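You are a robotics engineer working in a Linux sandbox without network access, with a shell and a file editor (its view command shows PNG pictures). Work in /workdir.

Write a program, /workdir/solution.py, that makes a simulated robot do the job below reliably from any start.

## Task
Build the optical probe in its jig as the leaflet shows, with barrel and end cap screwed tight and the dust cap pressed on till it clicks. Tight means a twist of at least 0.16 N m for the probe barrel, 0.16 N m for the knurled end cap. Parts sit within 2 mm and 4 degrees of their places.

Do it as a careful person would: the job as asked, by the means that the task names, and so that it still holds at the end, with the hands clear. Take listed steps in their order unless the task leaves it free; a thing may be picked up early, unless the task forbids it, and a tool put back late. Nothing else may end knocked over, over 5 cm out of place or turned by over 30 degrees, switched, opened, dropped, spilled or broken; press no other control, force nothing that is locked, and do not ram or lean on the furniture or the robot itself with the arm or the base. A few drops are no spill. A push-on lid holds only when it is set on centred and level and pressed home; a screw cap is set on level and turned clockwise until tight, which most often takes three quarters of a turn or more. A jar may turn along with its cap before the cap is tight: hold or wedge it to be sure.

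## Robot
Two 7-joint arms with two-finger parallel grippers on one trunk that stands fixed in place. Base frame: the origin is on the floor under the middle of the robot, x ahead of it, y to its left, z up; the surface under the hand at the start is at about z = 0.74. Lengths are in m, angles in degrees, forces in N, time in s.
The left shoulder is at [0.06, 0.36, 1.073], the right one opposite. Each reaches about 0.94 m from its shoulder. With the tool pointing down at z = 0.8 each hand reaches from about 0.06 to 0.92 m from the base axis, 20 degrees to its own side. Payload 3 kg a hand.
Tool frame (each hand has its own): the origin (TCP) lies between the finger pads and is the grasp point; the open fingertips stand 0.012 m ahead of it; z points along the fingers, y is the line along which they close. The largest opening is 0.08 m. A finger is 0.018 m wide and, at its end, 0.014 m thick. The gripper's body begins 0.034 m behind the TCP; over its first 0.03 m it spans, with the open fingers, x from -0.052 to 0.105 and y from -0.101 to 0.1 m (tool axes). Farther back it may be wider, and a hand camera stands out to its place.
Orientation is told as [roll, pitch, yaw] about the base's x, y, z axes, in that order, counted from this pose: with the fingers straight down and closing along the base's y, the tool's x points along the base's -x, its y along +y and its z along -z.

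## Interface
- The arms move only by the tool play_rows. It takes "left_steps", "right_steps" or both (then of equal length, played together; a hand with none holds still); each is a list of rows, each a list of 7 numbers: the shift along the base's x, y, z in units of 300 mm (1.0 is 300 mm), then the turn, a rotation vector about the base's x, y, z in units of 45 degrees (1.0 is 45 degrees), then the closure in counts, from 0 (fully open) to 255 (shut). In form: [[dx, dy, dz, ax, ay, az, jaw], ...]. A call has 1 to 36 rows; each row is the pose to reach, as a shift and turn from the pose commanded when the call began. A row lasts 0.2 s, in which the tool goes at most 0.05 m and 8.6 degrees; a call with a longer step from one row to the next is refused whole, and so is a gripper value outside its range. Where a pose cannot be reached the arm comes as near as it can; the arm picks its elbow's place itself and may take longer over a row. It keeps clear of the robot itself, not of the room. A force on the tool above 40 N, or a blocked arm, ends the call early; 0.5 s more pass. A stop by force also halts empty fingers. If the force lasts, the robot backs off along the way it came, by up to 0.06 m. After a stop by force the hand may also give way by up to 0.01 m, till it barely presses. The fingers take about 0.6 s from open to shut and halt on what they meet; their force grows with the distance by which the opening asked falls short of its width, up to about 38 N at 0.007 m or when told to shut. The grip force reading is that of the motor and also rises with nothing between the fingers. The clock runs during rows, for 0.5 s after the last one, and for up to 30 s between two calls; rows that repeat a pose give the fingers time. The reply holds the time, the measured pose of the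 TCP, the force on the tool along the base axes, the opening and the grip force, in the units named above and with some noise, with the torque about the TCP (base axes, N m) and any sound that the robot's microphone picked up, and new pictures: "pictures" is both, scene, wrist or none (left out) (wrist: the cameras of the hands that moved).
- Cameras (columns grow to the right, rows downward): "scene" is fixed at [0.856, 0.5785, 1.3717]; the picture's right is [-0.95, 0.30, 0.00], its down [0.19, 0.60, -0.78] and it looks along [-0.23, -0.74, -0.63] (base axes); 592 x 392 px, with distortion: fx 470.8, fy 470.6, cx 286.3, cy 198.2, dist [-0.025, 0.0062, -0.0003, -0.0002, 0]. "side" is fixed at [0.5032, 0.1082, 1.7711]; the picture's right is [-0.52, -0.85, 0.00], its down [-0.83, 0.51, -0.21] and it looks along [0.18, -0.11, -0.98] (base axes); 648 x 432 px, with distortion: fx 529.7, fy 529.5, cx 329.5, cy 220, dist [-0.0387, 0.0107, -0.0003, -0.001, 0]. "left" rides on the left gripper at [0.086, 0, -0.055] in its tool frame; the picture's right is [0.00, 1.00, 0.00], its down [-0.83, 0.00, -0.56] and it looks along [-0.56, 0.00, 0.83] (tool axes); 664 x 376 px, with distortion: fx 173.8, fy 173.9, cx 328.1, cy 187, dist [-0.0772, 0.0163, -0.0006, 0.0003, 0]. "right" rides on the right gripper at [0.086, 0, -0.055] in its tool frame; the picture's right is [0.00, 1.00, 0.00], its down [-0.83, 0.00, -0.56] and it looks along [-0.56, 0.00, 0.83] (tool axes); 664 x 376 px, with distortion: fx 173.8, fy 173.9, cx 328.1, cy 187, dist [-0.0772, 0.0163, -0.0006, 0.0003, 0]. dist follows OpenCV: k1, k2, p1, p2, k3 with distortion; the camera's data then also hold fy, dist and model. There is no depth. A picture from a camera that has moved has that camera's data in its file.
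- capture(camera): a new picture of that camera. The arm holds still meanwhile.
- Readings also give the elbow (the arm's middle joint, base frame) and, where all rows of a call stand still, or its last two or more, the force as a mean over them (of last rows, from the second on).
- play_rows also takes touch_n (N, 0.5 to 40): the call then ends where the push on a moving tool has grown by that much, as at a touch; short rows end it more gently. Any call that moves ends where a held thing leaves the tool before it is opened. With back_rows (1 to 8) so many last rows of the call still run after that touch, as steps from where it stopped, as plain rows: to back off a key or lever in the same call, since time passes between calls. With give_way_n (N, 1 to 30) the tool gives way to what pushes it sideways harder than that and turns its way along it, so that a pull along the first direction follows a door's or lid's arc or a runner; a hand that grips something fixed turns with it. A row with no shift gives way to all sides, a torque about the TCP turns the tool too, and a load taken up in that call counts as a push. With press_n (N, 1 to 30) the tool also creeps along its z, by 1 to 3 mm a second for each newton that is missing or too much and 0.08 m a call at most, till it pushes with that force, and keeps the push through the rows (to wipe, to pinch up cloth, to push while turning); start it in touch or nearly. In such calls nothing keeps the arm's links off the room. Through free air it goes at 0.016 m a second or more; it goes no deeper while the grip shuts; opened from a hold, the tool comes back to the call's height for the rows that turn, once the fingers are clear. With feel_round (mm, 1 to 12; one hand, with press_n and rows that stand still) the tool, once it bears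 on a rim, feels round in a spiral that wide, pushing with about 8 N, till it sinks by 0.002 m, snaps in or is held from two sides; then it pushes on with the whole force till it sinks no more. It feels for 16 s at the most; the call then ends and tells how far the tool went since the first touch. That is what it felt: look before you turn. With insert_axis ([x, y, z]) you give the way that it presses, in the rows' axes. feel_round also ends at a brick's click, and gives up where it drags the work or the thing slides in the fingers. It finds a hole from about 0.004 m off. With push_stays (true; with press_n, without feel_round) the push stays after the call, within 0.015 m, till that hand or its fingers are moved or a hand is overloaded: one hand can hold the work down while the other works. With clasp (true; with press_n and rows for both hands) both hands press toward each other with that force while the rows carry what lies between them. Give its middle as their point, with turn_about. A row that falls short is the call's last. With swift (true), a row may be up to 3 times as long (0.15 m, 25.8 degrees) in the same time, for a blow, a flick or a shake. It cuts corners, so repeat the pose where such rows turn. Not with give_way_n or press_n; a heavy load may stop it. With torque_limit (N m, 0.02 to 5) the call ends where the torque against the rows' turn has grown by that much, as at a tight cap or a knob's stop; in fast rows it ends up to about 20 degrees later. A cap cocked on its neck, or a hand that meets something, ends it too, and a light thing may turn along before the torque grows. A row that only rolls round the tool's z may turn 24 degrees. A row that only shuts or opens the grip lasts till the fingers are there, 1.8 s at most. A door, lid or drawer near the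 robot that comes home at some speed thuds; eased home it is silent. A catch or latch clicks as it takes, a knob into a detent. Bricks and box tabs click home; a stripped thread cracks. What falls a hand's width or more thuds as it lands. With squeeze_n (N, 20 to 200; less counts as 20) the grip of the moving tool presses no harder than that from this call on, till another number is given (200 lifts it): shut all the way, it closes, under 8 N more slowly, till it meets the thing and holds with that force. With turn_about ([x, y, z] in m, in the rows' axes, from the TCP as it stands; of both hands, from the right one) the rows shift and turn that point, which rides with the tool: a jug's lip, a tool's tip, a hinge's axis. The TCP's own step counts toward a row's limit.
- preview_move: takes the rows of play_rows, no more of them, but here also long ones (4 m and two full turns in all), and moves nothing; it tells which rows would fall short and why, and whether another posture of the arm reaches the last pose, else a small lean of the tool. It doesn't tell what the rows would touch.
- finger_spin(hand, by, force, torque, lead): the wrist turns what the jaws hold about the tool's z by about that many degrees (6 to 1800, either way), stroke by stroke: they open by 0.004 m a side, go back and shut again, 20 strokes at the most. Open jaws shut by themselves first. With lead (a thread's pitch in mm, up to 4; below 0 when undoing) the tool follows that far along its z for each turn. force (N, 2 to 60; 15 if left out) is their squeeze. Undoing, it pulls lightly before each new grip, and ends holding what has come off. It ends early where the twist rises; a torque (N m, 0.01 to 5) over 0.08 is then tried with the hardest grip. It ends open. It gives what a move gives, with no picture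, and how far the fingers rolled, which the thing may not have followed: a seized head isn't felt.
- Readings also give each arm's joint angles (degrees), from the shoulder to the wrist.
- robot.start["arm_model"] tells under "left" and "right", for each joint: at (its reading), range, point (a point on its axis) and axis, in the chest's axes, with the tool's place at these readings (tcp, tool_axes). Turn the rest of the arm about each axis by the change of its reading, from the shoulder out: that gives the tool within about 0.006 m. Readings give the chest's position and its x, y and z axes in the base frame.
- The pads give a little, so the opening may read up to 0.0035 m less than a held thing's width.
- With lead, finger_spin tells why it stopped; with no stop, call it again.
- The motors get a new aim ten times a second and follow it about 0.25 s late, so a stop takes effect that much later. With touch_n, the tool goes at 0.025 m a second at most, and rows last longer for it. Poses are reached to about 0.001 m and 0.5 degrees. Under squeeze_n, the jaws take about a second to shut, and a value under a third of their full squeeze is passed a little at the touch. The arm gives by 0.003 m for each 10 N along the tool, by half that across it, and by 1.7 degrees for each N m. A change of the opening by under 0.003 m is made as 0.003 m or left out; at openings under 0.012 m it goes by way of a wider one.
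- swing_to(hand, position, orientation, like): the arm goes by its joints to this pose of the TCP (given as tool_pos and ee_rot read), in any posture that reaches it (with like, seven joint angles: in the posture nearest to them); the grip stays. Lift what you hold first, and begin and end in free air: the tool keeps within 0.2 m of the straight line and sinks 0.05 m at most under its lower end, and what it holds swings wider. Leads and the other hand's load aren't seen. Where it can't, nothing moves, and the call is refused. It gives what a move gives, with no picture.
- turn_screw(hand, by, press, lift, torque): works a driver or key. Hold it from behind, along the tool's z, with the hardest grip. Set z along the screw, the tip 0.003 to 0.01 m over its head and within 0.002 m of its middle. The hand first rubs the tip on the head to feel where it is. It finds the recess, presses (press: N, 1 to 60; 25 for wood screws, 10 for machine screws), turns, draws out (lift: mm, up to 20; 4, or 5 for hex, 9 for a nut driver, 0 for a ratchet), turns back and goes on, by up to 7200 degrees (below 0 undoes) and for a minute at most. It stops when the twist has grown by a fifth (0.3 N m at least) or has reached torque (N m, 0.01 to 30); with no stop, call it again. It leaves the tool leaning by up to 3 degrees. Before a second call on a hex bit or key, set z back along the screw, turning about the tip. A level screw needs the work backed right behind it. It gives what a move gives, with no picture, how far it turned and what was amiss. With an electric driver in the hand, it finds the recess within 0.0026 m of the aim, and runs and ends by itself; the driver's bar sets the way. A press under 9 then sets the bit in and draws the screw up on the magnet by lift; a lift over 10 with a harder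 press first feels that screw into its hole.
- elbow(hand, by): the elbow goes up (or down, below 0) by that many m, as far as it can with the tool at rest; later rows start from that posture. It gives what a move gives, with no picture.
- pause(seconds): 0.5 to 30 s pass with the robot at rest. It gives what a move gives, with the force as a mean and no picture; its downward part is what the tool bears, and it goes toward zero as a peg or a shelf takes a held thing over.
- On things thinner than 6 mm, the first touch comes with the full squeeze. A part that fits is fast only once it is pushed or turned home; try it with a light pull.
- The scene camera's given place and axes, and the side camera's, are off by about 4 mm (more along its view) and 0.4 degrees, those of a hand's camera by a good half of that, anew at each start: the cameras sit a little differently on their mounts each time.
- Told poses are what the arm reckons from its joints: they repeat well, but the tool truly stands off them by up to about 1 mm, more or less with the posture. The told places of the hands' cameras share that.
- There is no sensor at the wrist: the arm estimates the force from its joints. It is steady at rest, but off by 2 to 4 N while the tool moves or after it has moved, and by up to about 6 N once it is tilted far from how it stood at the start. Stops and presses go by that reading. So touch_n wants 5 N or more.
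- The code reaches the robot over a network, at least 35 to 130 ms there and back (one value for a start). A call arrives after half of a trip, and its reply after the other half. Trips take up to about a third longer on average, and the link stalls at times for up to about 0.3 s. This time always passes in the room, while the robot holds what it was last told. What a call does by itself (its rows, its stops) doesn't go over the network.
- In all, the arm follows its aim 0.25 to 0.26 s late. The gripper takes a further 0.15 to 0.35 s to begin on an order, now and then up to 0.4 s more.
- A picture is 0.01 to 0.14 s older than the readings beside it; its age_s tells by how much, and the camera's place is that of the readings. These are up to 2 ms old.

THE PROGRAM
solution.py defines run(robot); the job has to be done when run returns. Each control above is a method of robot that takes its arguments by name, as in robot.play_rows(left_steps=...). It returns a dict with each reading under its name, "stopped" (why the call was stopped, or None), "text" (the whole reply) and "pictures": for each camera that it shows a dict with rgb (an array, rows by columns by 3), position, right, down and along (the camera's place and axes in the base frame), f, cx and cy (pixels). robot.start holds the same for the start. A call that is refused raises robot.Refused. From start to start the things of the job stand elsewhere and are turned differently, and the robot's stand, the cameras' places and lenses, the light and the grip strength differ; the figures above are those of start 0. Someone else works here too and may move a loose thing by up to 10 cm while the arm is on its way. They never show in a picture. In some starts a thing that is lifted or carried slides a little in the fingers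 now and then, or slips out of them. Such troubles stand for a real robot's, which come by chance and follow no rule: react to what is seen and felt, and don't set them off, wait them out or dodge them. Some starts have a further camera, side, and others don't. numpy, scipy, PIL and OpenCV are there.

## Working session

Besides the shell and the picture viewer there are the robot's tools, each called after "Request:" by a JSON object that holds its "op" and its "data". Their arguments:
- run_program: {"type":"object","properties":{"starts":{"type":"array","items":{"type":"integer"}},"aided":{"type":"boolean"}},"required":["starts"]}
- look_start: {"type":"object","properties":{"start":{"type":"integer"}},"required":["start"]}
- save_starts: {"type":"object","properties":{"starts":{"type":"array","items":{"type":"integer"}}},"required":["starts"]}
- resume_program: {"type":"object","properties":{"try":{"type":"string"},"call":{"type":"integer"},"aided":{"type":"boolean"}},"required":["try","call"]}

Start 0 reads:
t: 0.0
left_tool_pos: [0.5499, 0.1743, 1.0781]
left_ee_rot: [0.0, 0.0, 0.0]
left_contact_force: [0.0, 0.0, 0.0]
left_moment: [0.0, 0.0, 0.0]
left_opening: 0.08
left_gripper_force: 0.0
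left_joint angles: [15.7, -4.3, 5.0, 122.5, 0.4, 61.7, 20.5]
left_elbow: [0.1138, 0.3371, 1.3938]
right_tool_pos: [0.6103, -0.2761, 1.0092]
right_ee_rot: [0.0, 0.0, -0.1]
right_contact_force: [0.0, 0.0, 0.0]
right_moment: [0.0, 0.0, 0.0]
right_opening: 0.08
right_gripper_force: 0.1
right_joint angles: [5.4, 5.4, 3.4, 121.4, -0.4, 53.3, 9.0]
right_elbow: [0.171, -0.3449, 1.3801]
chest position: [-0.0001, 0.0001, 1.0731]
chest axes: [[1.0, 0.0, 0.0], [0.0, 1.0, 0.0], [0.0, 0.0, 1.0]]
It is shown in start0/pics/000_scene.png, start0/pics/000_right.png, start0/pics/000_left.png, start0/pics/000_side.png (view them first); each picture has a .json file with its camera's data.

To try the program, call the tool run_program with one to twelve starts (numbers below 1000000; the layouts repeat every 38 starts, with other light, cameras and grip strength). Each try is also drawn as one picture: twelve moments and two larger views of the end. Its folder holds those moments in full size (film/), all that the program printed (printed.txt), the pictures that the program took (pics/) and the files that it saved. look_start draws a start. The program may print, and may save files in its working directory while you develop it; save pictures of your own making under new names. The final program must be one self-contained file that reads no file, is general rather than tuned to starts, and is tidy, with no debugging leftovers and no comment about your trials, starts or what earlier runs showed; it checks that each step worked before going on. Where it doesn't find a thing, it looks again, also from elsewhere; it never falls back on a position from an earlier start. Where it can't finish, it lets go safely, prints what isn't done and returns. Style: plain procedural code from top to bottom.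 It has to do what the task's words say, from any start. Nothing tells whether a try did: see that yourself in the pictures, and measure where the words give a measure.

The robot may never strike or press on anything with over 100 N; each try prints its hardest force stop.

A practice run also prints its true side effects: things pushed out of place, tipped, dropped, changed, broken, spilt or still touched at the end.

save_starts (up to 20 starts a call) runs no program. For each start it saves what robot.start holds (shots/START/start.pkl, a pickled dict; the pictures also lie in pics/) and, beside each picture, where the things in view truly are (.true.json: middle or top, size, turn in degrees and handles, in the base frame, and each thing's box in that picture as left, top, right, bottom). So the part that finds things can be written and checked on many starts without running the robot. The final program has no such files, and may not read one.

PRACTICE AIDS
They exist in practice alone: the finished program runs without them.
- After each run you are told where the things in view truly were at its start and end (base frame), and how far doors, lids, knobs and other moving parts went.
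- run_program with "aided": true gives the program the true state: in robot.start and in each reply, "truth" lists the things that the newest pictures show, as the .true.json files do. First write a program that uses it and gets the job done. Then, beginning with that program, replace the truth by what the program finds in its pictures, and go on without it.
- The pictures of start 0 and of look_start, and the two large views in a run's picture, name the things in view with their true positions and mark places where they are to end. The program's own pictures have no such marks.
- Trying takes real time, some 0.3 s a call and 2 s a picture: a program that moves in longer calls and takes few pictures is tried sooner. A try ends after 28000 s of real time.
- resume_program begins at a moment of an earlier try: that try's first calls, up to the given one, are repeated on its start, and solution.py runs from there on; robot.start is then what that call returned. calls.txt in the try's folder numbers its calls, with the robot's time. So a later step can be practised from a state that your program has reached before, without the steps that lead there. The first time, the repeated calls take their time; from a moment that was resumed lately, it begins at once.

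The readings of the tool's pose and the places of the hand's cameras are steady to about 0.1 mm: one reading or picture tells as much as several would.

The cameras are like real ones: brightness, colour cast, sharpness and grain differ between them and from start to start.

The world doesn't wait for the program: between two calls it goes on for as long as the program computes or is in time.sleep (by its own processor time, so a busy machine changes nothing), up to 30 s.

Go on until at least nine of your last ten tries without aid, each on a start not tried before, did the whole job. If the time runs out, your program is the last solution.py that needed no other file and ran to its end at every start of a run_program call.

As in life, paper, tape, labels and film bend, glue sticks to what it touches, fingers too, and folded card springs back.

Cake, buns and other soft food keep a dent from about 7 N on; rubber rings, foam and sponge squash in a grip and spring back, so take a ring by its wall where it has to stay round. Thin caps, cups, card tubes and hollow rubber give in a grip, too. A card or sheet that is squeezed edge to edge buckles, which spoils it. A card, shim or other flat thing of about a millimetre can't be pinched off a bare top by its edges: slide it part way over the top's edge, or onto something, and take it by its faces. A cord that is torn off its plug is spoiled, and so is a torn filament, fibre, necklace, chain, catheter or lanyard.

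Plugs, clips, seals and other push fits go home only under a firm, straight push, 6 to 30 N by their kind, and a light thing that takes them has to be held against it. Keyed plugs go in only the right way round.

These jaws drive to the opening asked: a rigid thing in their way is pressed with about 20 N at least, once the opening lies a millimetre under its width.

```bash
cd /workdir; ls -laR . | head -100; nproc; free -g; python3 -c "import numpy, scipy, cv2, PIL; print(numpy.__version__, scipy.__version__, cv2.__version__, PIL.__version__)"; python3 --version
```

```text
.:
total 16
drwxr-xr-x  4 agent agent 4096 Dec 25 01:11 .
drwxr-xr-x 22 root  root  4096 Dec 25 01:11 ..
drwxr-xr-x  2 agent agent 4096 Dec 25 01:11 pics
drwxr-xr-x  3 agent agent 4096 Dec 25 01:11 start0

./pics:
total 8
drwxr-xr-x 2 agent agent 4096 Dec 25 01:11 .
drwxr-xr-x 4 agent agent 4096 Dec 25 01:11 ..

./start0:
total 12
drwxr-xr-x 3 agent agent 4096 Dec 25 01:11 .
drwxr-xr-x 4 agent agent 4096 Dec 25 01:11 ..
drwxr-xr-x 2 agent agent 4096 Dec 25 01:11 pics

./start0/pics:
total 1344
drwxr-xr-x 2 agent agent   4096 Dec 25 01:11 .
drwxr-xr-x 3 agent agent   4096 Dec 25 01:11 ..
-rw-r--r-- 1 agent agent    276 Jan  1  1970 000_left.json
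-rw-r--r-- 1 agent agent 351759 Jan  1  1970 000_left.png
-rw-r--r-- 1 agent agent    277 Jan  1  1970 000_right.json
-rw-r--r-- 1 agent agent 328020 Jan  1  1970 000_right.png
-rw-r--r-- 1 agent agent    275 Jan  1  1970 000_scene.json
-rw-r--r-- 1 agent agent 313389 Jan  1  1970 000_scene.png
-rw-r--r-- 1 agent agent    277 Jan  1  1970 000_side.json
-rw-r--r-- 1 agent agent 352209 Jan  1  1970 000_side.png
2
               total        used        free      shared  buff/cache   available
Mem:               3           0           3           0           0           3
Swap:              0           0           0
2.3.5 1.16.1 4.12.0 12.3.0
Python 3.13.15
```

View /workdir/start0/pics/000_scene.png

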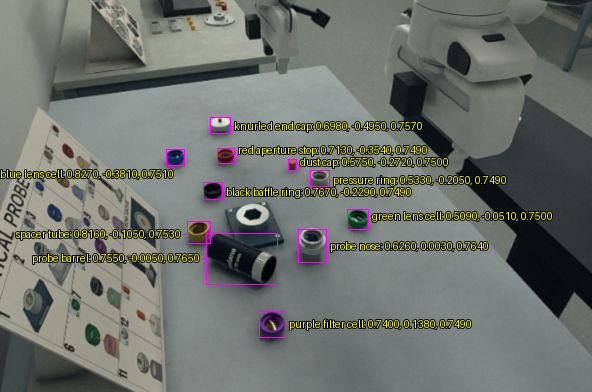

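View /workdir/start0/pics/000_side.png

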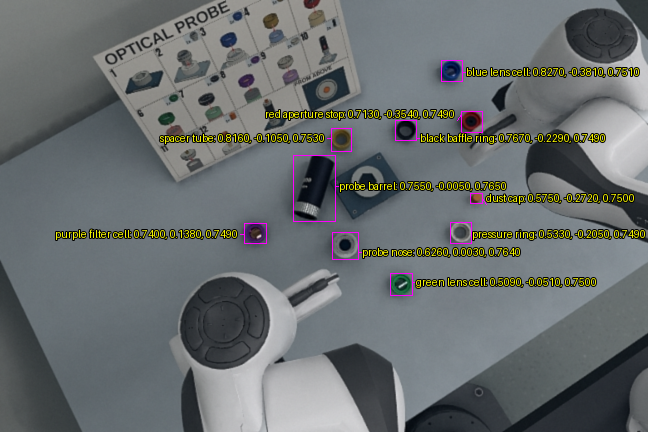

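View /workdir/start0/pics/000_left.png

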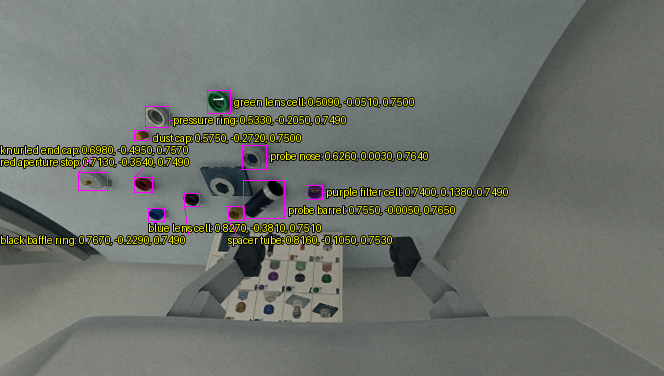

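View /workdir/start0/pics/000_right.png

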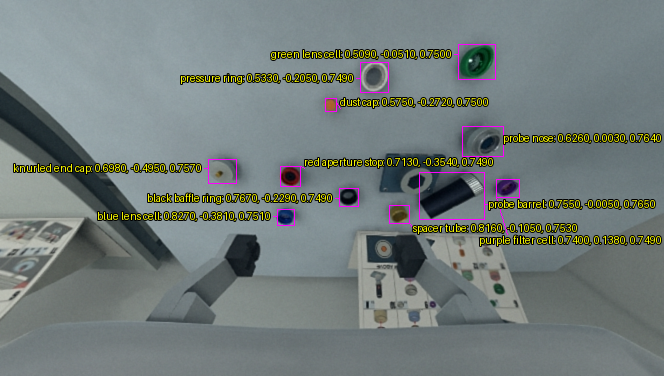

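Request:
{"op": "save_starts", "data": {"starts": [0,1,2,3,4,5,6,7,8,9,10,11,12,13,14,15,16,17,18,19]}}

```text
shots/0: start.pkl, pics/000_scene.true.json, pics/000_right.true.json, pics/000_left.true.json, pics/000_side.true.json
shots/1: start.pkl, pics/000_scene.true.json, pics/000_right.true.json, pics/000_left.true.json, pics/000_side.true.json
shots/2: start.pkl, pics/000_scene.true.json, pics/000_right.true.json, pics/000_left.true.json, pics/000_side.true.json
shots/3: start.pkl, pics/000_scene.true.json, pics/000_right.true.json, pics/000_left.true.json, pics/000_side.true.json
shots/4: start.pkl, pics/000_scene.true.json, pics/000_right.true.json, pics/000_left.true.json, pics/000_side.true.json
shots/5: start.pkl, pics/000_scene.true.json, pics/000_right.true.json, pics/000_left.true.json, pics/000_side.true.json
shots/6: start.pkl, pics/000_scene.true.json, pics/000_right.true.json, pics/000_left.true.json, pics/000_side.true.json
shots/7: start.pkl, pics/000_scene.true.json, pics/000_right.true.json, pics/000_left.true.json, pics/000_side.true.json
shots/8: start.pkl, pics/000_scene.true.json, pics/000_right.true.json, pics/000_left.true.json, pics/000_side.true.json
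shots/9: start.pkl, pics/000_scene.true.json, pics/000_right.true.json, pics/000_left.true.json, pics/000_side.true.json
shots/10: start.pkl, pics/000_scene.true.json, pics/000_right.true.json, pics/000_left.true.json, pics/000_side.true.json
shots/11: start.pkl, pics/000_scene.true.json, pics/000_right.true.json, pics/000_left.true.json, pics/000_side.true.json
shots/12: start.pkl, pics/000_scene.true.json, pics/000_right.true.json, pics/000_left.true.json, pics/000_side.true.json
shots/13: start.pkl, pics/000_scene.true.json, pics/000_right.true.json, pics/000_left.true.json, pics/000_side.true.json
shots/14: start.pkl, pics/000_scene.true.json, pics/000_right.true.json, pics/000_left.true.json, pics/000_side.true.json
shots/15: start.pkl, pics/000_scene.true.json, pics/000_right.true.json, pics/000_left.true.json, pics/000_side.true.json
shots/16: start.pkl, pics/000_scene.true.json, pics/000_right.true.json, pics/000_left.true.json, pics/000_side.true.json
shots/17: start.pkl, pics/000_scene.true.json, pics/000_right.true.json, pics/000_left.true.json, pics/000_side.true.json
shots/18: start.pkl, pics/000_scene.true.json, pics/000_right.true.json, pics/000_left.true.json, pics/000_side.true.json
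shots/19: start.pkl, pics/000_scene.true.json, pics/000_right.true.json, pics/000_left.true.json, pics/000_side.true.json
```

```bash
cd /workdir; cat start0/pics/*.json; ls -R shots | head -40
```

```text
{"position": [0.4645, 0.1748, 1.1331], "right": [-0.0007, 1.0, -0.0007], "down": [0.8275, 0.0009, 0.5615], "along": [0.5615, -0.0002, -0.8275], "f": 173.8, "cx": 328.1, "cy": 187.0, "fy": 173.9, "dist": [-0.0772, 0.0163, -0.0006, 0.0003, 0], "model": "radial", "age_s": 0.073}{"position": [0.5262, -0.2747, 1.0648], "right": [0.0005, 1.0, -0.0002], "down": [0.8276, -0.0003, 0.5613], "along": [0.5613, -0.0004, -0.8276], "f": 173.8, "cx": 328.1, "cy": 187.0, "fy": 173.9, "dist": [-0.0772, 0.0163, -0.0006, 0.0003, 0], "model": "radial", "age_s": 0.095}{"position": [0.856, 0.5785, 1.3717], "right": [-0.9547, 0.2974, 0.0], "down": [0.1869, 0.5998, -0.778], "along": [-0.2314, -0.7428, -0.6283], "f": 470.8, "cx": 286.3, "cy": 198.2, "fy": 470.6, "dist": [-0.025, 0.0062, -0.0003, -0.0002, 0], "model": "radial", "age_s": 0.071}{"position": [0.5032, 0.1082, 1.7711], "right": [-0.521, -0.8535, 0.0], "down": [-0.8346, 0.5095, -0.2095], "along": [0.1788, -0.1091, -0.9778], "f": 529.7, "cx": 329.5, "cy": 220.0, "fy": 529.5, "dist": [-0.0387, 0.0107, -0.0003, -0.001, 0], "model": "radial", "age_s": 0.069}shots:
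0
1
10
11
12
13
14
15
16
17
18
19
2
3
4
5
6
7
8
9

shots/0:
pics
start.pkl

shots/0/pics:
000_left.json
000_left.png
000_left.true.json
000_right.json
000_right.png
000_right.true.json
000_scene.json
000_scene.png
000_scene.true.json
000_side.json
000_side.png
000_side.true.json
```

Request:
{"op": "save_starts", "data": {"starts": [20,21,22,23,24,25,26,27,28,29,30,31,32,33,34,35,36,37]}}

```text
shots/20: start.pkl, pics/000_scene.true.json, pics/000_right.true.json, pics/000_left.true.json, pics/000_side.true.json
shots/21: start.pkl, pics/000_scene.true.json, pics/000_right.true.json, pics/000_left.true.json, pics/000_side.true.json
shots/22: start.pkl, pics/000_scene.true.json, pics/000_right.true.json, pics/000_left.true.json, pics/000_side.true.json
shots/23: start.pkl, pics/000_scene.true.json, pics/000_right.true.json, pics/000_left.true.json, pics/000_side.true.json
shots/24: start.pkl, pics/000_scene.true.json, pics/000_right.true.json, pics/000_left.true.json, pics/000_side.true.json
shots/25: start.pkl, pics/000_scene.true.json, pics/000_right.true.json, pics/000_left.true.json, pics/000_side.true.json
shots/26: start.pkl, pics/000_scene.true.json, pics/000_right.true.json, pics/000_left.true.json, pics/000_side.true.json
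shots/27: start.pkl, pics/000_scene.true.json, pics/000_right.true.json, pics/000_left.true.json, pics/000_side.true.json
shots/28: start.pkl, pics/000_scene.true.json, pics/000_right.true.json, pics/000_left.true.json, pics/000_side.true.json
shots/29: start.pkl, pics/000_scene.true.json, pics/000_right.true.json, pics/000_left.true.json, pics/000_side.true.json
shots/30: start.pkl, pics/000_scene.true.json, pics/000_right.true.json, pics/000_left.true.json, pics/000_side.true.json
shots/31: start.pkl, pics/000_scene.true.json, pics/000_right.true.json, pics/000_left.true.json, pics/000_side.true.json
shots/32: start.pkl, pics/000_scene.true.json, pics/000_right.true.json, pics/000_left.true.json, pics/000_side.true.json
shots/33: start.pkl, pics/000_scene.true.json, pics/000_right.true.json, pics/000_left.true.json, pics/000_side.true.json
shots/34: start.pkl, pics/000_scene.true.json, pics/000_right.true.json, pics/000_left.true.json, pics/000_side.true.json
shots/35: start.pkl, pics/000_scene.true.json, pics/000_right.true.json, pics/000_left.true.json, pics/000_side.true.json
shots/36: start.pkl, pics/000_scene.true.json, pics/000_right.true.json, pics/000_left.true.json, pics/000_side.true.json
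shots/37: start.pkl, pics/000_scene.true.json, pics/000_right.true.json, pics/000_left.true.json, pics/000_side.true.json
```

```bash
cd /workdir; cat shots/0/pics/000_side.true.json; echo; python3 -c "
import pickle
s=pickle.load(open('shots/0/start.pkl','rb'))
for k,v in s.items():
    if k=='pictures':
        for c,p in v.items(): print(c,{a:(b if a!='rgb' else b.shape) for a,b in p.items()})
    else: print(k,repr(v))
"
```

```text
{"time_s": 0.0, "things": [{"name": "probe nose", "centre": [0.626, 0.003, 0.764], "size": [0.05, 0.05, 0.049], "yaw": 94.0, "tilt": 0, "foot_top_z": [0.74, 0.789], "box": [332, 232, 358, 259]}, {"name": "blue lens cell", "centre": [0.827, -0.381, 0.751], "size": [0.04, 0.04, 0.022], "yaw": 55.0, "tilt": 0, "foot_top_z": [0.74, 0.762], "box": [441, 60, 462, 81]}, {"name": "spacer tube", "centre": [0.816, -0.105, 0.753], "size": [0.04, 0.04, 0.026], "yaw": -174.0, "tilt": 0, "foot_top_z": [0.74, 0.766], "box": [331, 128, 351, 151]}, {"name": "red aperture stop", "centre": [0.713, -0.354, 0.749], "size": [0.04, 0.04, 0.018], "yaw": -59.0, "tilt": 0, "foot_top_z": [0.74, 0.758], "box": [461, 111, 482, 132]}, {"name": "green lens cell", "centre": [0.509, -0.051, 0.75], "size": [0.04, 0.04, 0.021], "yaw": 134.0, "tilt": 0, "foot_top_z": [0.74, 0.761], "box": [390, 273, 412, 295]}, {"name": "black baffle ring", "centre": [0.767, -0.229, 0.749], "size": [0.04, 0.04, 0.018], "yaw": -65.0, "tilt": 0, "foot_top_z": [0.74, 0.758], "box": [395, 120, 416, 140]}, {"name": "purple filter cell", "centre": [0.74, 0.138, 0.749], "size": [0.04, 0.04, 0.019], "yaw": -39.0, "tilt": 0, "foot_top_z": [0.74, 0.759], "box": [244, 223, 266, 243]}, {"name": "pressure ring", "centre": [0.533, -0.205, 0.749], "size": [0.04, 0.04, 0.018], "yaw": 61.0, "tilt": 0, "foot_top_z":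 [0.74, 0.758], "box": [450, 222, 471, 243]}, {"name": "probe barrel", "centre": [0.755, -0.005, 0.765], "size": [0.052, 0.052, 0.119], "yaw": -48.0, "tilt": 91, "foot_top_z": [0.738, 0.792], "box": [293, 155, 335, 221]}, {"name": "knurled end cap", "centre": [0.698, -0.495, 0.757], "size": [0.051, 0.051, 0.034], "yaw": 1.0, "tilt": 0, "foot_top_z": [0.74, 0.774]}, {"name": "dust cap", "centre": [0.575, -0.272, 0.75], "size": [0.018, 0.018, 0.02], "yaw": 178.0, "tilt": 0, "foot_top_z": [0.74, 0.76], "box": [470, 193, 482, 203]}]}
stopped None
text 't: 0.0\nleft_tool_pos: [0.5499, 0.1743, 1.0781]\nleft_ee_rot: [0.0, 0.0, 0.0]\nleft_contact_force: [0.0, 0.0, 0.0]\nleft_moment: [0.0, 0.0, 0.0]\nleft_opening: 0.08\nleft_gripper_force: 0.0\nleft_joint angles: [15.7, -4.3, 5.0, 122.5, 0.4, 61.7, 20.5]\nleft_elbow: [0.1138, 0.3371, 1.3938]\nright_tool_pos: [0.6103, -0.2761, 1.0092]\nright_ee_rot: [0.0, 0.0, -0.1]\nright_contact_force: [0.0, 0.0, 0.0]\nright_moment: [0.0, 0.0, 0.0]\nright_opening: 0.08\nright_gripper_force: 0.1\nright_joint angles: [5.4, 5.4, 3.4, 121.4, -0.4, 53.3, 9.0]\nright_elbow: [0.171, -0.3449, 1.3801]\nchest position: [-0.0001, 0.0001, 1.0731]\nchest axes: [[1.0, 0.0, 0.0], [0.0, 1.0, 0.0], [0.0, 0.0, 1.0]]'
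t 0.0
left_tool_pos [0.5499, 0.1743, 1.0781]
left_ee_rot [0.0, 0.0, 0.0]
left_contact_force [0.0, 0.0, 0.0]
left_moment [0.0, 0.0, 0.0]
left_opening 0.08
left_gripper_force 0.0
left_joint angles [15.7, -4.3, 5.0, 122.5, 0.4, 61.7, 20.5]
left_elbow [0.1138, 0.3371, 1.3938]
right_tool_pos [0.6103, -0.2761, 1.0092]
right_ee_rot [0.0, 0.0, -0.1]
right_contact_force [0.0, 0.0, 0.0]
right_moment [0.0, 0.0, 0.0]
right_opening 0.08
right_gripper_force 0.1
right_joint angles [5.4, 5.4, 3.4, 121.4, -0.4, 53.3, 9.0]
right_elbow [0.171, -0.3449, 1.3801]
chest position [-0.0001, 0.0001, 1.0731]
chest axes [[1.0, 0.0, 0.0], [0.0, 1.0, 0.0], [0.0, 0.0, 1.0]]
scene {'position': array([0.856 , 0.5785, 1.3717]), 'right': array([-0.9547,  0.2974,  0.    ]), 'down': array([ 0.1869,  0.5998, -0.778 ]), 'along': array([-0.2314, -0.7428, -0.6283]), 'f': 470.8, 'cx': 286.3, 'cy': 198.2, 'fy': 470.6, 'dist': array([-0.025 ,  0.0062, -0.0003, -0.0002,  0.    ]), 'model': 'radial', 'age_s': 0.071, 'rgb': (392, 592, 3)}
right {'position': array([ 0.5262, -0.2747,  1.0648]), 'right': array([ 5.e-04,  1.e+00, -2.e-04]), 'down': array([ 8.276e-01, -3.000e-04,  5.613e-01]), 'along': array([ 5.613e-01, -4.000e-04, -8.276e-01]), 'f': 173.8, 'cx': 328.1, 'cy': 187.0, 'fy': 173.9, 'dist': array([-0.0772,  0.0163, -0.0006,  0.0003,  0.    ]), 'model': 'radial', 'age_s': 0.095, 'rgb': (376, 664, 3)}
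left {'position': array([0.4645, 0.1748, 1.1331]), 'right': array([-7.e-04,  1.e+00, -7.e-04]), 'down': array([0.8275, 0.0009, 0.5615]), 'along': array([ 5.615e-01, -2.000e-04, -8.275e-01]), 'f': 173.8, 'cx': 328.1, 'cy': 187.0, 'fy': 173.9, 'dist': array([-0.0772,  0.0163, -0.0006,  0.0003,  0.    ]), 'model': 'radial', 'age_s': 0.073, 'rgb': (376, 664, 3)}
side {'position': array([0.5032, 0.1082, 1.7711]), 'right': array([-0.521 , -0.8535,  0.    ]), 'down': array([-0.8346,  0.5095, -0.2095]), 'along': array([ 0.1788, -0.1091, -0.9778]), 'f': 529.7, 'cx': 329.5, 'cy': 220.0, 'fy': 529.5, 'dist': array([-0.0387,  0.0107, -0.0003, -0.001 ,  0.    ]), 'model': 'radial', 'age_s': 0.069, 'rgb': (432, 648, 3)}
arm_model {'left': {'at': [15.71, -4.28, 4.97, 122.53, 0.42, 61.75, 20.46], 'range': [[-164.0, 164.0], [-99.0, 99.0], [-164.0, 164.0], [6.0, 174.0], [-164.0, 164.0], [-33.0, 179.0], [-209.0, 119.0]], 'point': [[0.06, 0.36, 0.0], [0.06, 0.36, 0.0], [0.0373, 0.3664, 0.3151], [0.1142, 0.3373, 0.3213], [0.4675, 0.2048, 0.2121], [0.4675, 0.2048, 0.2121], [0.5499, 0.1741, 0.1051]], 'axis': [[0.0, 0.0, -1.0], [0.2707, 0.9627, 0.0], [0.0719, -0.0202, -0.9972], [0.3529, 0.9356, 0.0065], [-0.8252, 0.308, 0.4734], [0.3496, 0.9369, 0.0], [0.0001, 0.0, 1.0]], 'slides': [False, False, False, False, False, False, False], 'tcp': [0.5499, 0.1741, 0.0051], 'tool_axes': [[-1.0, 0.0001, 0.0001], [0.0001, 1.0, 0.0], [-0.0001, 0.0, -1.0]]}, 'right': {'at': [5.35, 5.37, 3.38, 121.39, -0.37, 53.28, 9.0], 'range': [[-164.0, 164.0], [-99.0, 99.0], [-164.0, 164.0], [6.0, 174.0], [-164.0, 164.0], [-33.0, 179.0], [-209.0, 119.0]], 'point': [[0.06, -0.36, 0.0], [0.06, -0.36, 0.0], [0.0894, -0.3572, 0.3146], [0.1706, -0.3448, 0.3069], [0.5234, -0.2898, 0.1433], [0.5234, -0.2898, 0.1433], [0.6103, -0.2761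, 0.0362]], 'axis': [[0.0, 0.0, 1.0], [-0.0933, 0.9956, 0.0], [0.0931, 0.0087, 0.9956], [-0.1515, 0.9884, 0.0055], [0.7915, 0.1247, -0.5983], [-0.1553, 0.9879, 0.0004], [-0.0005, 0.0003, -1.0]], 'slides': [False, False, False, False, False, False, False], 'tcp': [0.6102, -0.276, -0.0638], 'tool_axes': [[-1.0, 0.0011, 0.0005], [0.0011, 1.0, 0.0003], [-0.0005, 0.0003, -1.0]]}}
```

```bash
cd /workdir; mkdir -p dev view; cat > dev/truth.py <<'E'
import json,glob,pickle,numpy as np
def truth(s):
    d={}
    for f in sorted(glob.glob(f'/workdir/shots/{s}/pics/*.true.json')):
        for t in json.load(open(f))['things']:
            d.setdefault(t['name'],t)
    return d
def start(s): return pickle.load(open(f'/workdir/shots/{s}/start.pkl','rb'))
if __name__=='__main__':
    for s in range(38):
        d=truth(s); st=start(s)
        print('==',s,list(st['pictures']),st['left_tool_pos'],st['right_tool_pos'],st['left_ee_rot'],st['right_ee_rot'],st['chest position'],st['chest axes'][0])
        for n in sorted(d):
            t=d[n]; print('   ',n.ljust(20),t['centre'],t['size'],t['yaw'],t['tilt'],t['foot_top_z'],{k:v for k,v in t.items() if k not in('name','centre','size','yaw','tilt','foot_top_z','box')} or '')
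E
python3 dev/truth.py | head -170
```

```text
== 0 ['scene', 'right', 'left', 'side'] [0.5499, 0.1743, 1.0781] [0.6103, -0.2761, 1.0092] [0.0, 0.0, 0.0] [0.0, 0.0, -0.1] [-0.0001, 0.0001, 1.0731] [1.0, 0.0, 0.0]
    black baffle ring    [0.767, -0.229, 0.749] [0.04, 0.04, 0.018] -65.0 0 [0.74, 0.758] 
    blue lens cell       [0.827, -0.381, 0.751] [0.04, 0.04, 0.022] 55.0 0 [0.74, 0.762] 
    dust cap             [0.575, -0.272, 0.75] [0.018, 0.018, 0.02] 178.0 0 [0.74, 0.76] 
    green lens cell      [0.509, -0.051, 0.75] [0.04, 0.04, 0.021] 134.0 0 [0.74, 0.761] 
    knurled end cap      [0.698, -0.495, 0.757] [0.051, 0.051, 0.034] 1.0 0 [0.74, 0.774] 
    pressure ring        [0.533, -0.205, 0.749] [0.04, 0.04, 0.018] 61.0 0 [0.74, 0.758] 
    probe barrel         [0.755, -0.005, 0.765] [0.052, 0.052, 0.119] -48.0 91 [0.738, 0.792] 
    probe nose           [0.626, 0.003, 0.764] [0.05, 0.05, 0.049] 94.0 0 [0.74, 0.789] 
    purple filter cell   [0.74, 0.138, 0.749] [0.04, 0.04, 0.019] -39.0 0 [0.74, 0.759] 
    red aperture stop    [0.713, -0.354, 0.749] [0.04, 0.04, 0.018] -59.0 0 [0.74, 0.758] 
    spacer tube          [0.816, -0.105, 0.753] [0.04, 0.04, 0.026] -174.0 0 [0.74, 0.766] 
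== 1 ['scene', 'right', 'left', 'side'] [0.4988, 0.2019, 1.0549] [0.4696, -0.2449, 1.0326] [0.0, 0.0, -0.2] [0.0, -0.1, 0.0] [0.0001, 0.0002, 1.073] [1.0, -0.0002, 0.0]
    black baffle ring    [0.487, -0.388, 0.749] [0.04, 0.04, 0.018] 68.0 0 [0.74, 0.758] 
    blue lens cell       [0.504, -0.147, 0.751] [0.04, 0.04, 0.022] -53.0 0 [0.74, 0.762] 
    dust cap             [0.706, -0.124, 0.75] [0.018, 0.018, 0.02] -132.0 0 [0.74, 0.76] 
    green lens cell      [0.713, -0.006, 0.75] [0.04, 0.04, 0.021] -7.0 0 [0.74, 0.761] 
    knurled end cap      [0.532, -0.312, 0.757] [0.051, 0.051, 0.034] 85.0 0 [0.74, 0.774] 
    pressure ring        [0.694, -0.317, 0.749] [0.04, 0.04, 0.018] 83.0 0 [0.74, 0.758] 
    probe barrel         [0.812, 0.173, 0.765] [0.052, 0.052, 0.119] 149.0 91 [0.738, 0.792] 
    probe nose           [0.559, 0.138, 0.764] [0.05, 0.05, 0.049] -132.0 0 [0.74, 0.789] 
    purple filter cell   [0.413, -0.135, 0.749] [0.04, 0.04, 0.019] 162.0 0 [0.74, 0.759] 
    red aperture stop    [0.699, -0.189, 0.749] [0.04, 0.04, 0.018] -96.0 0 [0.74, 0.758] 
    spacer tube          [0.649, 0.04, 0.753] [0.04, 0.04, 0.026] 88.0 0 [0.74, 0.766] 
== 2 ['scene', 'right', 'left', 'side'] [0.6061, 0.2765, 1.0576] [0.6225, -0.2407, 1.007] [-0.1, 0.0, -0.1] [0.0, 0.1, 0.0] [0.0, 0.0001, 1.0729] [1.0, -0.0002, 0.0]
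    black baffle ring    [0.757, -0.183, 0.749] [0.04, 0.04, 0.018] -142.0 0 [0.74, 0.758] 
    blue lens cell       [0.488, -0.407, 0.751] [0.04, 0.04, 0.022] 138.0 0 [0.74, 0.762] 
    dust cap             [0.566, -0.293, 0.75] [0.018, 0.018, 0.02] -170.0 0 [0.74, 0.76] 
    green lens cell      [0.629, 0.187, 0.75] [0.04, 0.04, 0.021] 83.0 0 [0.74, 0.761] 
    knurled end cap      [0.662, -0.26, 0.757] [0.051, 0.051, 0.034] 156.0 0 [0.74, 0.774] 
    pressure ring        [0.715, -0.47, 0.749] [0.04, 0.04, 0.018] -19.0 0 [0.74, 0.758] 
    probe barrel         [0.461, 0.0, 0.765] [0.052, 0.052, 0.119] -162.0 91 [0.738, 0.792] 
    probe leaflet        [0.949, 0.01, 0.873] [0.42, 0.193, 0.265] -84.0 0 [0.74, 1.005] 
    probe nose           [0.435, -0.245, 0.764] [0.05, 0.05, 0.049] -156.0 0 [0.74, 0.789] 
    purple filter cell   [0.579, 0.049, 0.749] [0.04, 0.04, 0.019] -103.0 0 [0.74, 0.759] 
    red aperture stop    [0.541, -0.124, 0.749] [0.04, 0.04, 0.018] 50.0 0 [0.74, 0.758] 
    spacer tube          [0.644, 0.326, 0.753] [0.04, 0.04, 0.026] 101.0 0 [0.74, 0.766] 
== 3 ['scene', 'right', 'left', 'side'] [0.4806, 0.3216, 1.0748] [0.5767, -0.1839, 1.0697] [0.0, 0.0, 0.0] [-0.1, -0.1, 0.1] [-0.0001, -0.0001, 1.0729] [1.0, -0.0002, 0.0]
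    black baffle ring    [0.794, -0.414, 0.749] [0.04, 0.04, 0.018] 112.0 0 [0.74, 0.758] 
    blue lens cell       [0.817, -0.118, 0.751] [0.04, 0.04, 0.022] 128.0 0 [0.74, 0.762] 
    dust cap             [0.678, -0.26, 0.75] [0.018, 0.018, 0.02] 37.0 0 [0.74, 0.76] 
    green lens cell      [0.828, 0.311, 0.75] [0.04, 0.04, 0.021] 104.0 0 [0.74, 0.761] 
    knurled end cap      [0.526, -0.108, 0.757] [0.051, 0.051, 0.034] 148.0 0 [0.74, 0.774] 
    pressure ring        [0.731, -0.483, 0.749] [0.04, 0.04, 0.018] 32.0 0 [0.74, 0.758] 
    probe barrel         [0.776, 0.021, 0.765] [0.052, 0.052, 0.119] -44.0 91 [0.738, 0.792] 
    probe nose           [0.619, 0.273, 0.764] [0.05, 0.05, 0.049] 106.0 0 [0.74, 0.789] 
    purple filter cell   [0.667, 0.062, 0.749] [0.04, 0.04, 0.019] 135.0 0 [0.74, 0.759] 
    red aperture stop    [0.735, -0.211, 0.749] [0.04, 0.04, 0.018] 69.0 0 [0.74, 0.758] 
    spacer tube          [0.79, 0.154, 0.753] [0.04, 0.04, 0.026] 81.0 0 [0.74, 0.766] 
== 4 ['scene', 'right', 'left', 'side'] [0.4701, 0.2178, 1.0586] [0.5097, -0.2632, 1.0095] [-0.1, 0.0, 0.1] [0.0, 0.0, 0.0] [0.0, 0.0002, 1.073] [1.0, 0.0, 0.0]
    black baffle ring    [0.634, -0.35, 0.749] [0.04, 0.04, 0.018] -102.0 0 [0.74, 0.758] 
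    blue lens cell       [0.669, -0.25, 0.751] [0.04, 0.04, 0.022] -19.0 0 [0.74, 0.762] 
    dust cap             [0.851, -0.305, 0.75] [0.018, 0.018, 0.02] 140.0 0 [0.74, 0.76] 
    green lens cell      [0.609, 0.183, 0.75] [0.04, 0.04, 0.021] -141.0 0 [0.74, 0.761] 
    knurled end cap      [0.489, -0.267, 0.757] [0.051, 0.051, 0.034] -161.0 0 [0.74, 0.774] 
    pressure ring        [0.761, -0.135, 0.749] [0.04, 0.04, 0.018] -131.0 0 [0.74, 0.758] 
    probe barrel         [0.52, -0.075, 0.765] [0.052, 0.052, 0.119] -111.0 91 [0.738, 0.792] 
    probe nose           [0.406, -0.058, 0.764] [0.05, 0.05, 0.049] -148.0 0 [0.74, 0.789] 
    purple filter cell   [0.496, 0.267, 0.749] [0.04, 0.04, 0.019] -38.0 0 [0.74, 0.759] 
    red aperture stop    [0.678, -0.08, 0.749] [0.04, 0.04, 0.018] -168.0 0 [0.74, 0.758] 
    spacer tube          [0.474, 0.116, 0.753] [0.04, 0.04, 0.026] -42.0 0 [0.74, 0.766] 
== 5 ['scene', 'right', 'left', 'side'] [0.4843, 0.2434, 1.059] [0.4998, -0.2272, 1.0168] [-0.1, 0.0, 0.1] [0.0, 0.0, 0.0] [-0.0001, -0.0002, 1.073] [1.0, -0.0002, 0.0]
    black baffle ring    [0.447, -0.203, 0.749] [0.04, 0.04, 0.018] -37.0 0 [0.74, 0.758] 
    blue lens cell       [0.541, -0.175, 0.751] [0.04, 0.04, 0.022] -26.0 0 [0.74, 0.762] 
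    dust cap             [0.681, 0.123, 0.75] [0.018, 0.018, 0.02] -37.0 0 [0.74, 0.76] 
    green lens cell      [0.595, 0.24, 0.75] [0.04, 0.04, 0.021] 42.0 0 [0.74, 0.761] 
    knurled end cap      [0.681, -0.408, 0.757] [0.051, 0.051, 0.034] 77.0 0 [0.74, 0.774] 
    pressure ring        [0.483, -0.069, 0.749] [0.04, 0.04, 0.018] 141.0 0 [0.74, 0.758] 
    probe barrel         [0.817, 0.186, 0.765] [0.052, 0.052, 0.119] 104.0 91 [0.738, 0.792] 
    probe nose           [0.762, -0.193, 0.764] [0.05, 0.05, 0.049] -114.0 0 [0.74, 0.789] 
    purple filter cell   [0.804, -0.038, 0.749] [0.04, 0.04, 0.019] 125.0 0 [0.74, 0.759] 
    red aperture stop    [0.764, -0.328, 0.749] [0.04, 0.04, 0.018] 120.0 0 [0.74, 0.758] 
    spacer tube          [0.644, 0.013, 0.753] [0.04, 0.04, 0.026] -132.0 0 [0.74, 0.766] 
== 6 ['scene', 'right', 'left', 'side'] [0.5026, 0.2227, 0.9907] [0.593, -0.2866, 1.0226] [0.0, 0.0, 0.0] [0.0, 0.0, 0.0] [0.0, 0.0001, 1.0732] [1.0, 0.0, 0.0]
    black baffle ring    [0.828, -0.448, 0.749] [0.04, 0.04, 0.018] 34.0 0 [0.74, 0.758] 
    blue lens cell       [0.799, 0.059, 0.751] [0.04, 0.04, 0.022] 56.0 0 [0.74, 0.762] 
    dust cap             [0.587, -0.311, 0.75] [0.018, 0.018, 0.02] -65.0 0 [0.74, 0.76] 
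    green lens cell      [0.71, 0.223, 0.75] [0.04, 0.04, 0.021] -154.0 0 [0.74, 0.761] 
    knurled end cap      [0.729, -0.373, 0.757] [0.051, 0.051, 0.034] -9.0 0 [0.74, 0.774] 
    pressure ring        [0.642, -0.008, 0.749] [0.04, 0.04, 0.018] 69.0 0 [0.74, 0.758] 
    probe barrel         [0.829, 0.191, 0.765] [0.052, 0.052, 0.119] 128.0 91 [0.738, 0.792] 
    probe nose           [0.599, -0.12, 0.764] [0.05, 0.05, 0.049] 110.0 0 [0.74, 0.789] 
    purple filter cell   [0.582, 0.129, 0.749] [0.04, 0.04, 0.019] 173.0 0 [0.74, 0.759] 
    red aperture stop    [0.869, -0.193, 0.749] [0.04, 0.04, 0.018] 130.0 0 [0.74, 0.758] 
    spacer tube          [0.706, 0.071, 0.753] [0.04, 0.04, 0.026] 20.0 0 [0.74, 0.766] 
== 7 ['scene', 'right', 'left', 'side'] [0.5759, 0.275, 1.0494] [0.5787, -0.1847, 1.0849] [0.0, 0.0, 0.0] [0.0, 0.0, 0.0] [0.0001, -0.0001, 1.0731] [1.0, -0.0002, 0.0]
    black baffle ring    [0.729, -0.177, 0.749] [0.04, 0.04, 0.018] -94.0 0 [0.74, 0.758] 
    blue lens cell       [0.798, -0.359, 0.751] [0.04, 0.04, 0.022] -105.0 0 [0.74, 0.762] 
    dust cap             [0.561, -0.222, 0.75] [0.018, 0.018, 0.02] 32.0 0 [0.74, 0.76] 
    green lens cell      [0.712, 0.017, 0.75] [0.04, 0.04, 0.021] 158.0 0 [0.74, 0.761] 
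    knurled end cap      [0.724, -0.101, 0.757] [0.051, 0.051, 0.034] -4.0 0 [0.74, 0.774] 
    pressure ring        [0.472, -0.219, 0.749] [0.04, 0.04, 0.018] -109.0 0 [0.74, 0.758] 
    probe barrel         [0.701, 0.207, 0.765] [0.052, 0.052, 0.119] 17.0 91 [0.738, 0.792] 
    probe leaflet        [0.882, -0.077, 0.873] [0.42, 0.193, 0.265] -91.0 0 [0.74, 1.005] 
    probe nose           [0.484, -0.047, 0.764] [0.05, 0.05, 0.049] 158.0 0 [0.74, 0.789] 
    purple filter cell   [0.544, 0.036, 0.749] [0.04, 0.04, 0.019] -179.0 0 [0.74, 0.759] 
    red aperture stop    [0.577, -0.426, 0.749] [0.04, 0.04, 0.018] 148.0 0 [0.74, 0.758] 
    spacer tube          [0.469, 0.194, 0.753] [0.04, 0.04, 0.026] -52.0 0 [0.74, 0.766] 
== 8 ['scene', 'right', 'left', 'side'] [0.6511, 0.1873, 1.0806] [0.5334, -0.2341, 0.9906] [-0.1, -0.1, 0.0] [0.0, 0.0, 0.0] [-0.0001, 0.0, 1.073] [1.0, -0.0002, 0.0]
    black baffle ring    [0.681, -0.553, 0.749] [0.04, 0.04, 0.018] -63.0 0 [0.74, 0.758] 
    blue lens cell       [0.686, -0.435, 0.751] [0.04, 0.04, 0.022] 8.0 0 [0.74, 0.762] 
    dust cap             [0.61, -0.128, 0.75] [0.018, 0.018, 0.02] -84.0 0 [0.74, 0.76] 
    green lens cell      [0.709, 0.193, 0.75] [0.04, 0.04, 0.021] -170.0 0 [0.74, 0.761] 
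    knurled end cap      [0.614, -0.212, 0.757] [0.051, 0.051, 0.034] -73.0 0 [0.74, 0.774] 
    pressure ring        [0.783, -0.336, 0.749] [0.04, 0.04, 0.018] -55.0 0 [0.74, 0.758] 
    probe barrel         [0.826, -0.229, 0.765] [0.052, 0.052, 0.119] -140.0 91 [0.738, 0.792] 
    probe nose           [0.802, 0.208, 0.764] [0.05, 0.05, 0.049] 5.0 0 [0.74, 0.789] 
    purple filter cell   [0.806, 0.017, 0.749] [0.04, 0.04, 0.019] -169.0 0 [0.74, 0.759] 
    red aperture stop    [0.537, -0.099, 0.749] [0.04, 0.04, 0.018] -23.0 0 [0.74, 0.758] 
    spacer tube          [0.604, -0.022, 0.753] [0.04, 0.04, 0.026] 80.0 0 [0.74, 0.766] 
== 9 ['scene', 'right', 'left', 'side'] [0.5441, 0.1151, 1.0685] [0.5841, -0.3305, 1.0595] [0.0, 0.0, 0.0] [0.0, 0.0, 0.0] [0.0001, -0.0001, 1.0729] [1.0, -0.0002, 0.0]
    black baffle ring    [0.553, -0.255, 0.749] [0.04, 0.04, 0.018] 113.0 0 [0.74, 0.758] 
    blue lens cell       [0.822, -0.284, 0.751] [0.04, 0.04, 0.022] 58.0 0 [0.74, 0.762] 
    dust cap             [0.806, -0.226, 0.75] [0.018, 0.018, 0.02] 103.0 0 [0.74, 0.76] 
    green lens cell      [0.709, -0.065, 0.75] [0.04, 0.04, 0.021] 10.0 0 [0.74, 0.761] 
    knurled end cap      [0.72, -0.512, 0.757] [0.051, 0.051, 0.034] -148.0 0 [0.74, 0.774] 
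    pressure ring        [0.758, -0.37, 0.749] [0.04, 0.04, 0.018] 52.0 0 [0.74, 0.758] 
    probe barrel         [0.793, -0.096, 0.765] [0.052, 0.052, 0.119] 83.0 91 [0.738, 0.792] 
    probe nose           [0.539, -0.363, 0.764] [0.05, 0.05, 0.049] 179.0 0 [0.74, 0.789] 
    purple filter cell   [0.618, 0.198, 0.749] [0.04, 0.04, 0.019] 59.0 0 [0.74, 0.759] 
    red aperture stop    [0.656, -0.392, 0.749] [0.04, 0.04, 0.018] 103.0 0 [0.74, 0.758] 
    spacer tube          [0.782, 0.141, 0.753] [0.04, 0.04, 0.026] -165.0 0 [0.74, 0.766] 
== 10 ['scene', 'right', 'left', 'side'] [0.6016, 0.2926, 0.9963] [0.5384, -0.139, 0.9992] [0.0, 0.0, 0.0] [0.0, -0.1, -0.1] [0.0001, 0.0, 1.073] [1.0, -0.0002, 0.0]
    black baffle ring    [0.708, -0.205, 0.749] [0.04, 0.04, 0.018] 149.0 0 [0.74, 0.758] 
    blue lens cell       [0.428, -0.132, 0.751] [0.04, 0.04, 0.022] -95.0 0 [0.74, 0.762] 
    dust cap             [0.717, -0.289, 0.75] [0.018, 0.018, 0.02] -103.0 0 [0.74, 0.76] 
    green lens cell      [0.533, -0.049, 0.75] [0.04, 0.04, 0.021] 112.0 0 [0.74, 0.761] 
    knurled end cap      [0.625, -0.29, 0.757] [0.051, 0.051, 0.034] 86.0 0 [0.74, 0.774] 
    pressure ring        [0.614, 0.057, 0.749] [0.04, 0.04, 0.018] -37.0 0 [0.74, 0.758] 
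    probe barrel         [0.732, 0.233, 0.765] [0.052, 0.052, 0.119] 46.0 91 [0.738, 0.792] 
    probe nose           [0.52, 0.247, 0.764] [0.05, 0.05, 0.049] 110.0 0 [0.74, 0.789] 
    purple filter cell   [0.544, 0.359, 0.749] [0.04, 0.04, 0.019] 118.0 0 [0.74, 0.759] 
    red aperture stop    [0.487, -0.339, 0.749] [0.04, 0.04, 0.018] -80.0 0 [0.74, 0.758] 
    spacer tube          [0.774, -0.007, 0.753] [0.04, 0.04, 0.026] -16.0 0 [0.74, 0.766] 
== 11 ['scene', 'right', 'left', 'side'] [0.4719, 0.2493, 1.0396] [0.5788, -0.2082, 1.0407] [0.0, 0.0, 0.0] [0.0, 0.0, 0.0] [0.0, -0.0001, 1.073] [1.0, -0.0002, 0.0]
    black baffle ring    [0.776, -0.221, 0.749] [0.04, 0.04, 0.018] 68.0 0 [0.74, 0.758] 
    blue lens cell       [0.64, -0.503, 0.751] [0.04, 0.04, 0.022] 159.0 0 [0.74, 0.762] 
    dust cap             [0.702, -0.024, 0.75] [0.018, 0.018, 0.02] 73.0 0 [0.74, 0.76] 
    green lens cell      [0.805, -0.096, 0.75] [0.04, 0.04, 0.021] -160.0 0 [0.74, 0.761] 
    knurled end cap      [0.673, -0.292, 0.757] [0.051, 0.051, 0.034] -33.0 0 [0.74, 0.774] 
    pressure ring        [0.571, -0.068, 0.749] [0.04, 0.04, 0.018] -101.0 0 [0.74, 0.758] 
    probe barrel         [0.44, 0.091, 0.765] [0.052, 0.052, 0.119] -21.0 91 [0.738, 0.792] 
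    probe leaflet        [0.961, -0.116, 0.873] [0.42, 0.193, 0.265] -89.0 0 [0.74, 1.005] 
    probe nose           [0.777, -0.023, 0.764] [0.05, 0.05, 0.049] 101.0 0 [0.74, 0.789] 
    purple filter cell   [0.624, 0.132, 0.749] [0.04, 0.04, 0.019] -163.0 0 [0.74, 0.759] 
    red aperture stop    [0.513, -0.228, 0.749] [0.04, 0.04, 0.018] 110.0 0 [0.74, 0.758] 
    spacer tube          [0.547, 0.048, 0.753] [0.04, 0.04, 0.026] -108.0 0 [0.74, 0.766] 
== 12 ['scene', 'right', 'left', 'side'] [0.4662, 0.2167, 1.0734] [0.5864, -0.2787, 1.0565] [-0.1, 0.0, 0.1] [0.0, 0.0, 0.0] [0.0001, 0.0, 1.0728] [1.0, -0.0002, 0.0]
    black baffle ring    [0.843, -0.151, 0.749] [0.04, 0.04, 0.018] -97.0 0 [0.74, 0.758] 
    blue lens cell       [0.724, -0.296, 0.751] [0.04, 0.04, 0.022] -175.0 0 [0.74, 0.762] 
    dust cap             [0.642, -0.02, 0.75] [0.018, 0.018, 0.02] 63.0 0 [0.74, 0.76] 
    green lens cell      [0.492, -0.054, 0.75] [0.04, 0.04, 0.021] -137.0 0 [0.74, 0.761] 
    knurled end cap      [0.794, -0.268, 0.757] [0.051, 0.051, 0.034] 172.0 0 [0.74, 0.774] 
    pressure ring        [0.544, -0.138, 0.749] [0.04, 0.04, 0.018] 140.0 0 [0.74, 0.758] 
    probe barrel         [0.818, -0.042, 0.765] [0.052, 0.052, 0.119] -5.0 91 [0.738, 0.792] 
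    probe nose           [0.643, 0.037, 0.764] [0.05, 0.05, 0.049] 101.0 0 [0.74, 0.789] 
    purple filter cell   [0.627, 0.126, 0.749] [0.04, 0.04, 0.019] -21.0 0 [0.74, 0.759] 
    red aperture stop    [0.606, -0.379, 0.749] [0.04, 0.04, 0.018] 132.0 0 [0.74, 0.758] 
    spacer tube          [0.639, -0.158, 0.753] [0.04, 0.04, 0.026] -102.0 0 [0.74, 0.766] 
== 13 ['scene', 'right', 'left', 'side'] [0.4856, 0.1838, 1.0669] [0.633, -0.2929, 1.0516] [0.0, 0.0, -0.1] [-0.1, 0.2, 0.0] [0.0, 0.0001, 1.0729] [1.0, 0.0, 0.0]
    black baffle ring    [0.691, -0.459, 0.749] [0.04, 0.04, 0.018] 11.0 0 [0.74, 0.758] 
    blue lens cell       [0.507, -0.397, 0.751] [0.04, 0.04, 0.022] 99.0 0 [0.74, 0.762] 
    dust cap             [0.633, -0.331, 0.75] [0.018, 0.018, 0.02] 40.0 0 [0.74, 0.76] 
    green lens cell      [0.55, 0.014, 0.75] [0.04, 0.04, 0.021] -117.0 0 [0.74, 0.761] 
    knurled end cap      [0.86, -0.338, 0.757] [0.051, 0.051, 0.034] -18.0 0 [0.74, 0.774] 
    pressure ring        [0.847, -0.058, 0.749] [0.04, 0.04, 0.018] 55.0 0 [0.74, 0.758] 
    probe barrel         [0.794, 0.094, 0.765] [0.052, 0.052, 0.119] -66.0 91 [0.738, 0.792] 
    probe nose           [0.578, 0.137, 0.764] [0.05, 0.05, 0.049] -180.0 0 [0.74, 0.789] 
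    purple filter cell   [0.697, 0.187, 0.749] [0.04, 0.04, 0.019] 25.0 0 [0.74, 0.759] 
    red aperture stop    [0.47, -0.304, 0.749] [0.04, 0.04, 0.018] 42.0 0 [0.74, 0.758] Traceback (most recent call last):
  File "/workdir/dev/truth.py", line 14, in <module>
    t=d[n]; print('   ',n.ljust(20),t['centre'],t['size'],t['yaw'],t['tilt'],t['foot_top_z'],{k:v for k,v in t.items() if k not in('name','centre','size','yaw','tilt','foot_top_z','box')} or '')
            ~~~~~^^^^^^^^^^^^^^^^^^^^^^^^^^^^^^^^^^^^^^^^^^^^^^^^^^^^^^^^^^^^^^^^^^^^^^^^^^^^^^^^^^^^^^^^^^^^^^^^^^^^^^^^^^^^^^^^^^^^^^^^^^^^^^^^^^^^^^^^^^^^^^^^^^^^^^^^^^^^^^^^^^^^^^^^^^^^^^^^^
BrokenPipeError: [Errno 32] Broken pipe
```

```bash
cd /workdir; python3 -c "
from PIL import Image
for cam in ['side','scene']:
  for k in range(2):
    W=Image.new('RGB',(648*3,432*3))
    for i in range(9):
        W.paste(Image.open(f'shots/{k*9+i}/pics/000_{cam}.png'),(648*(i%3),432*(i//3)))
    W.save(f'view/m_{cam}{k}.png')
"
```

```text
(no output)
```

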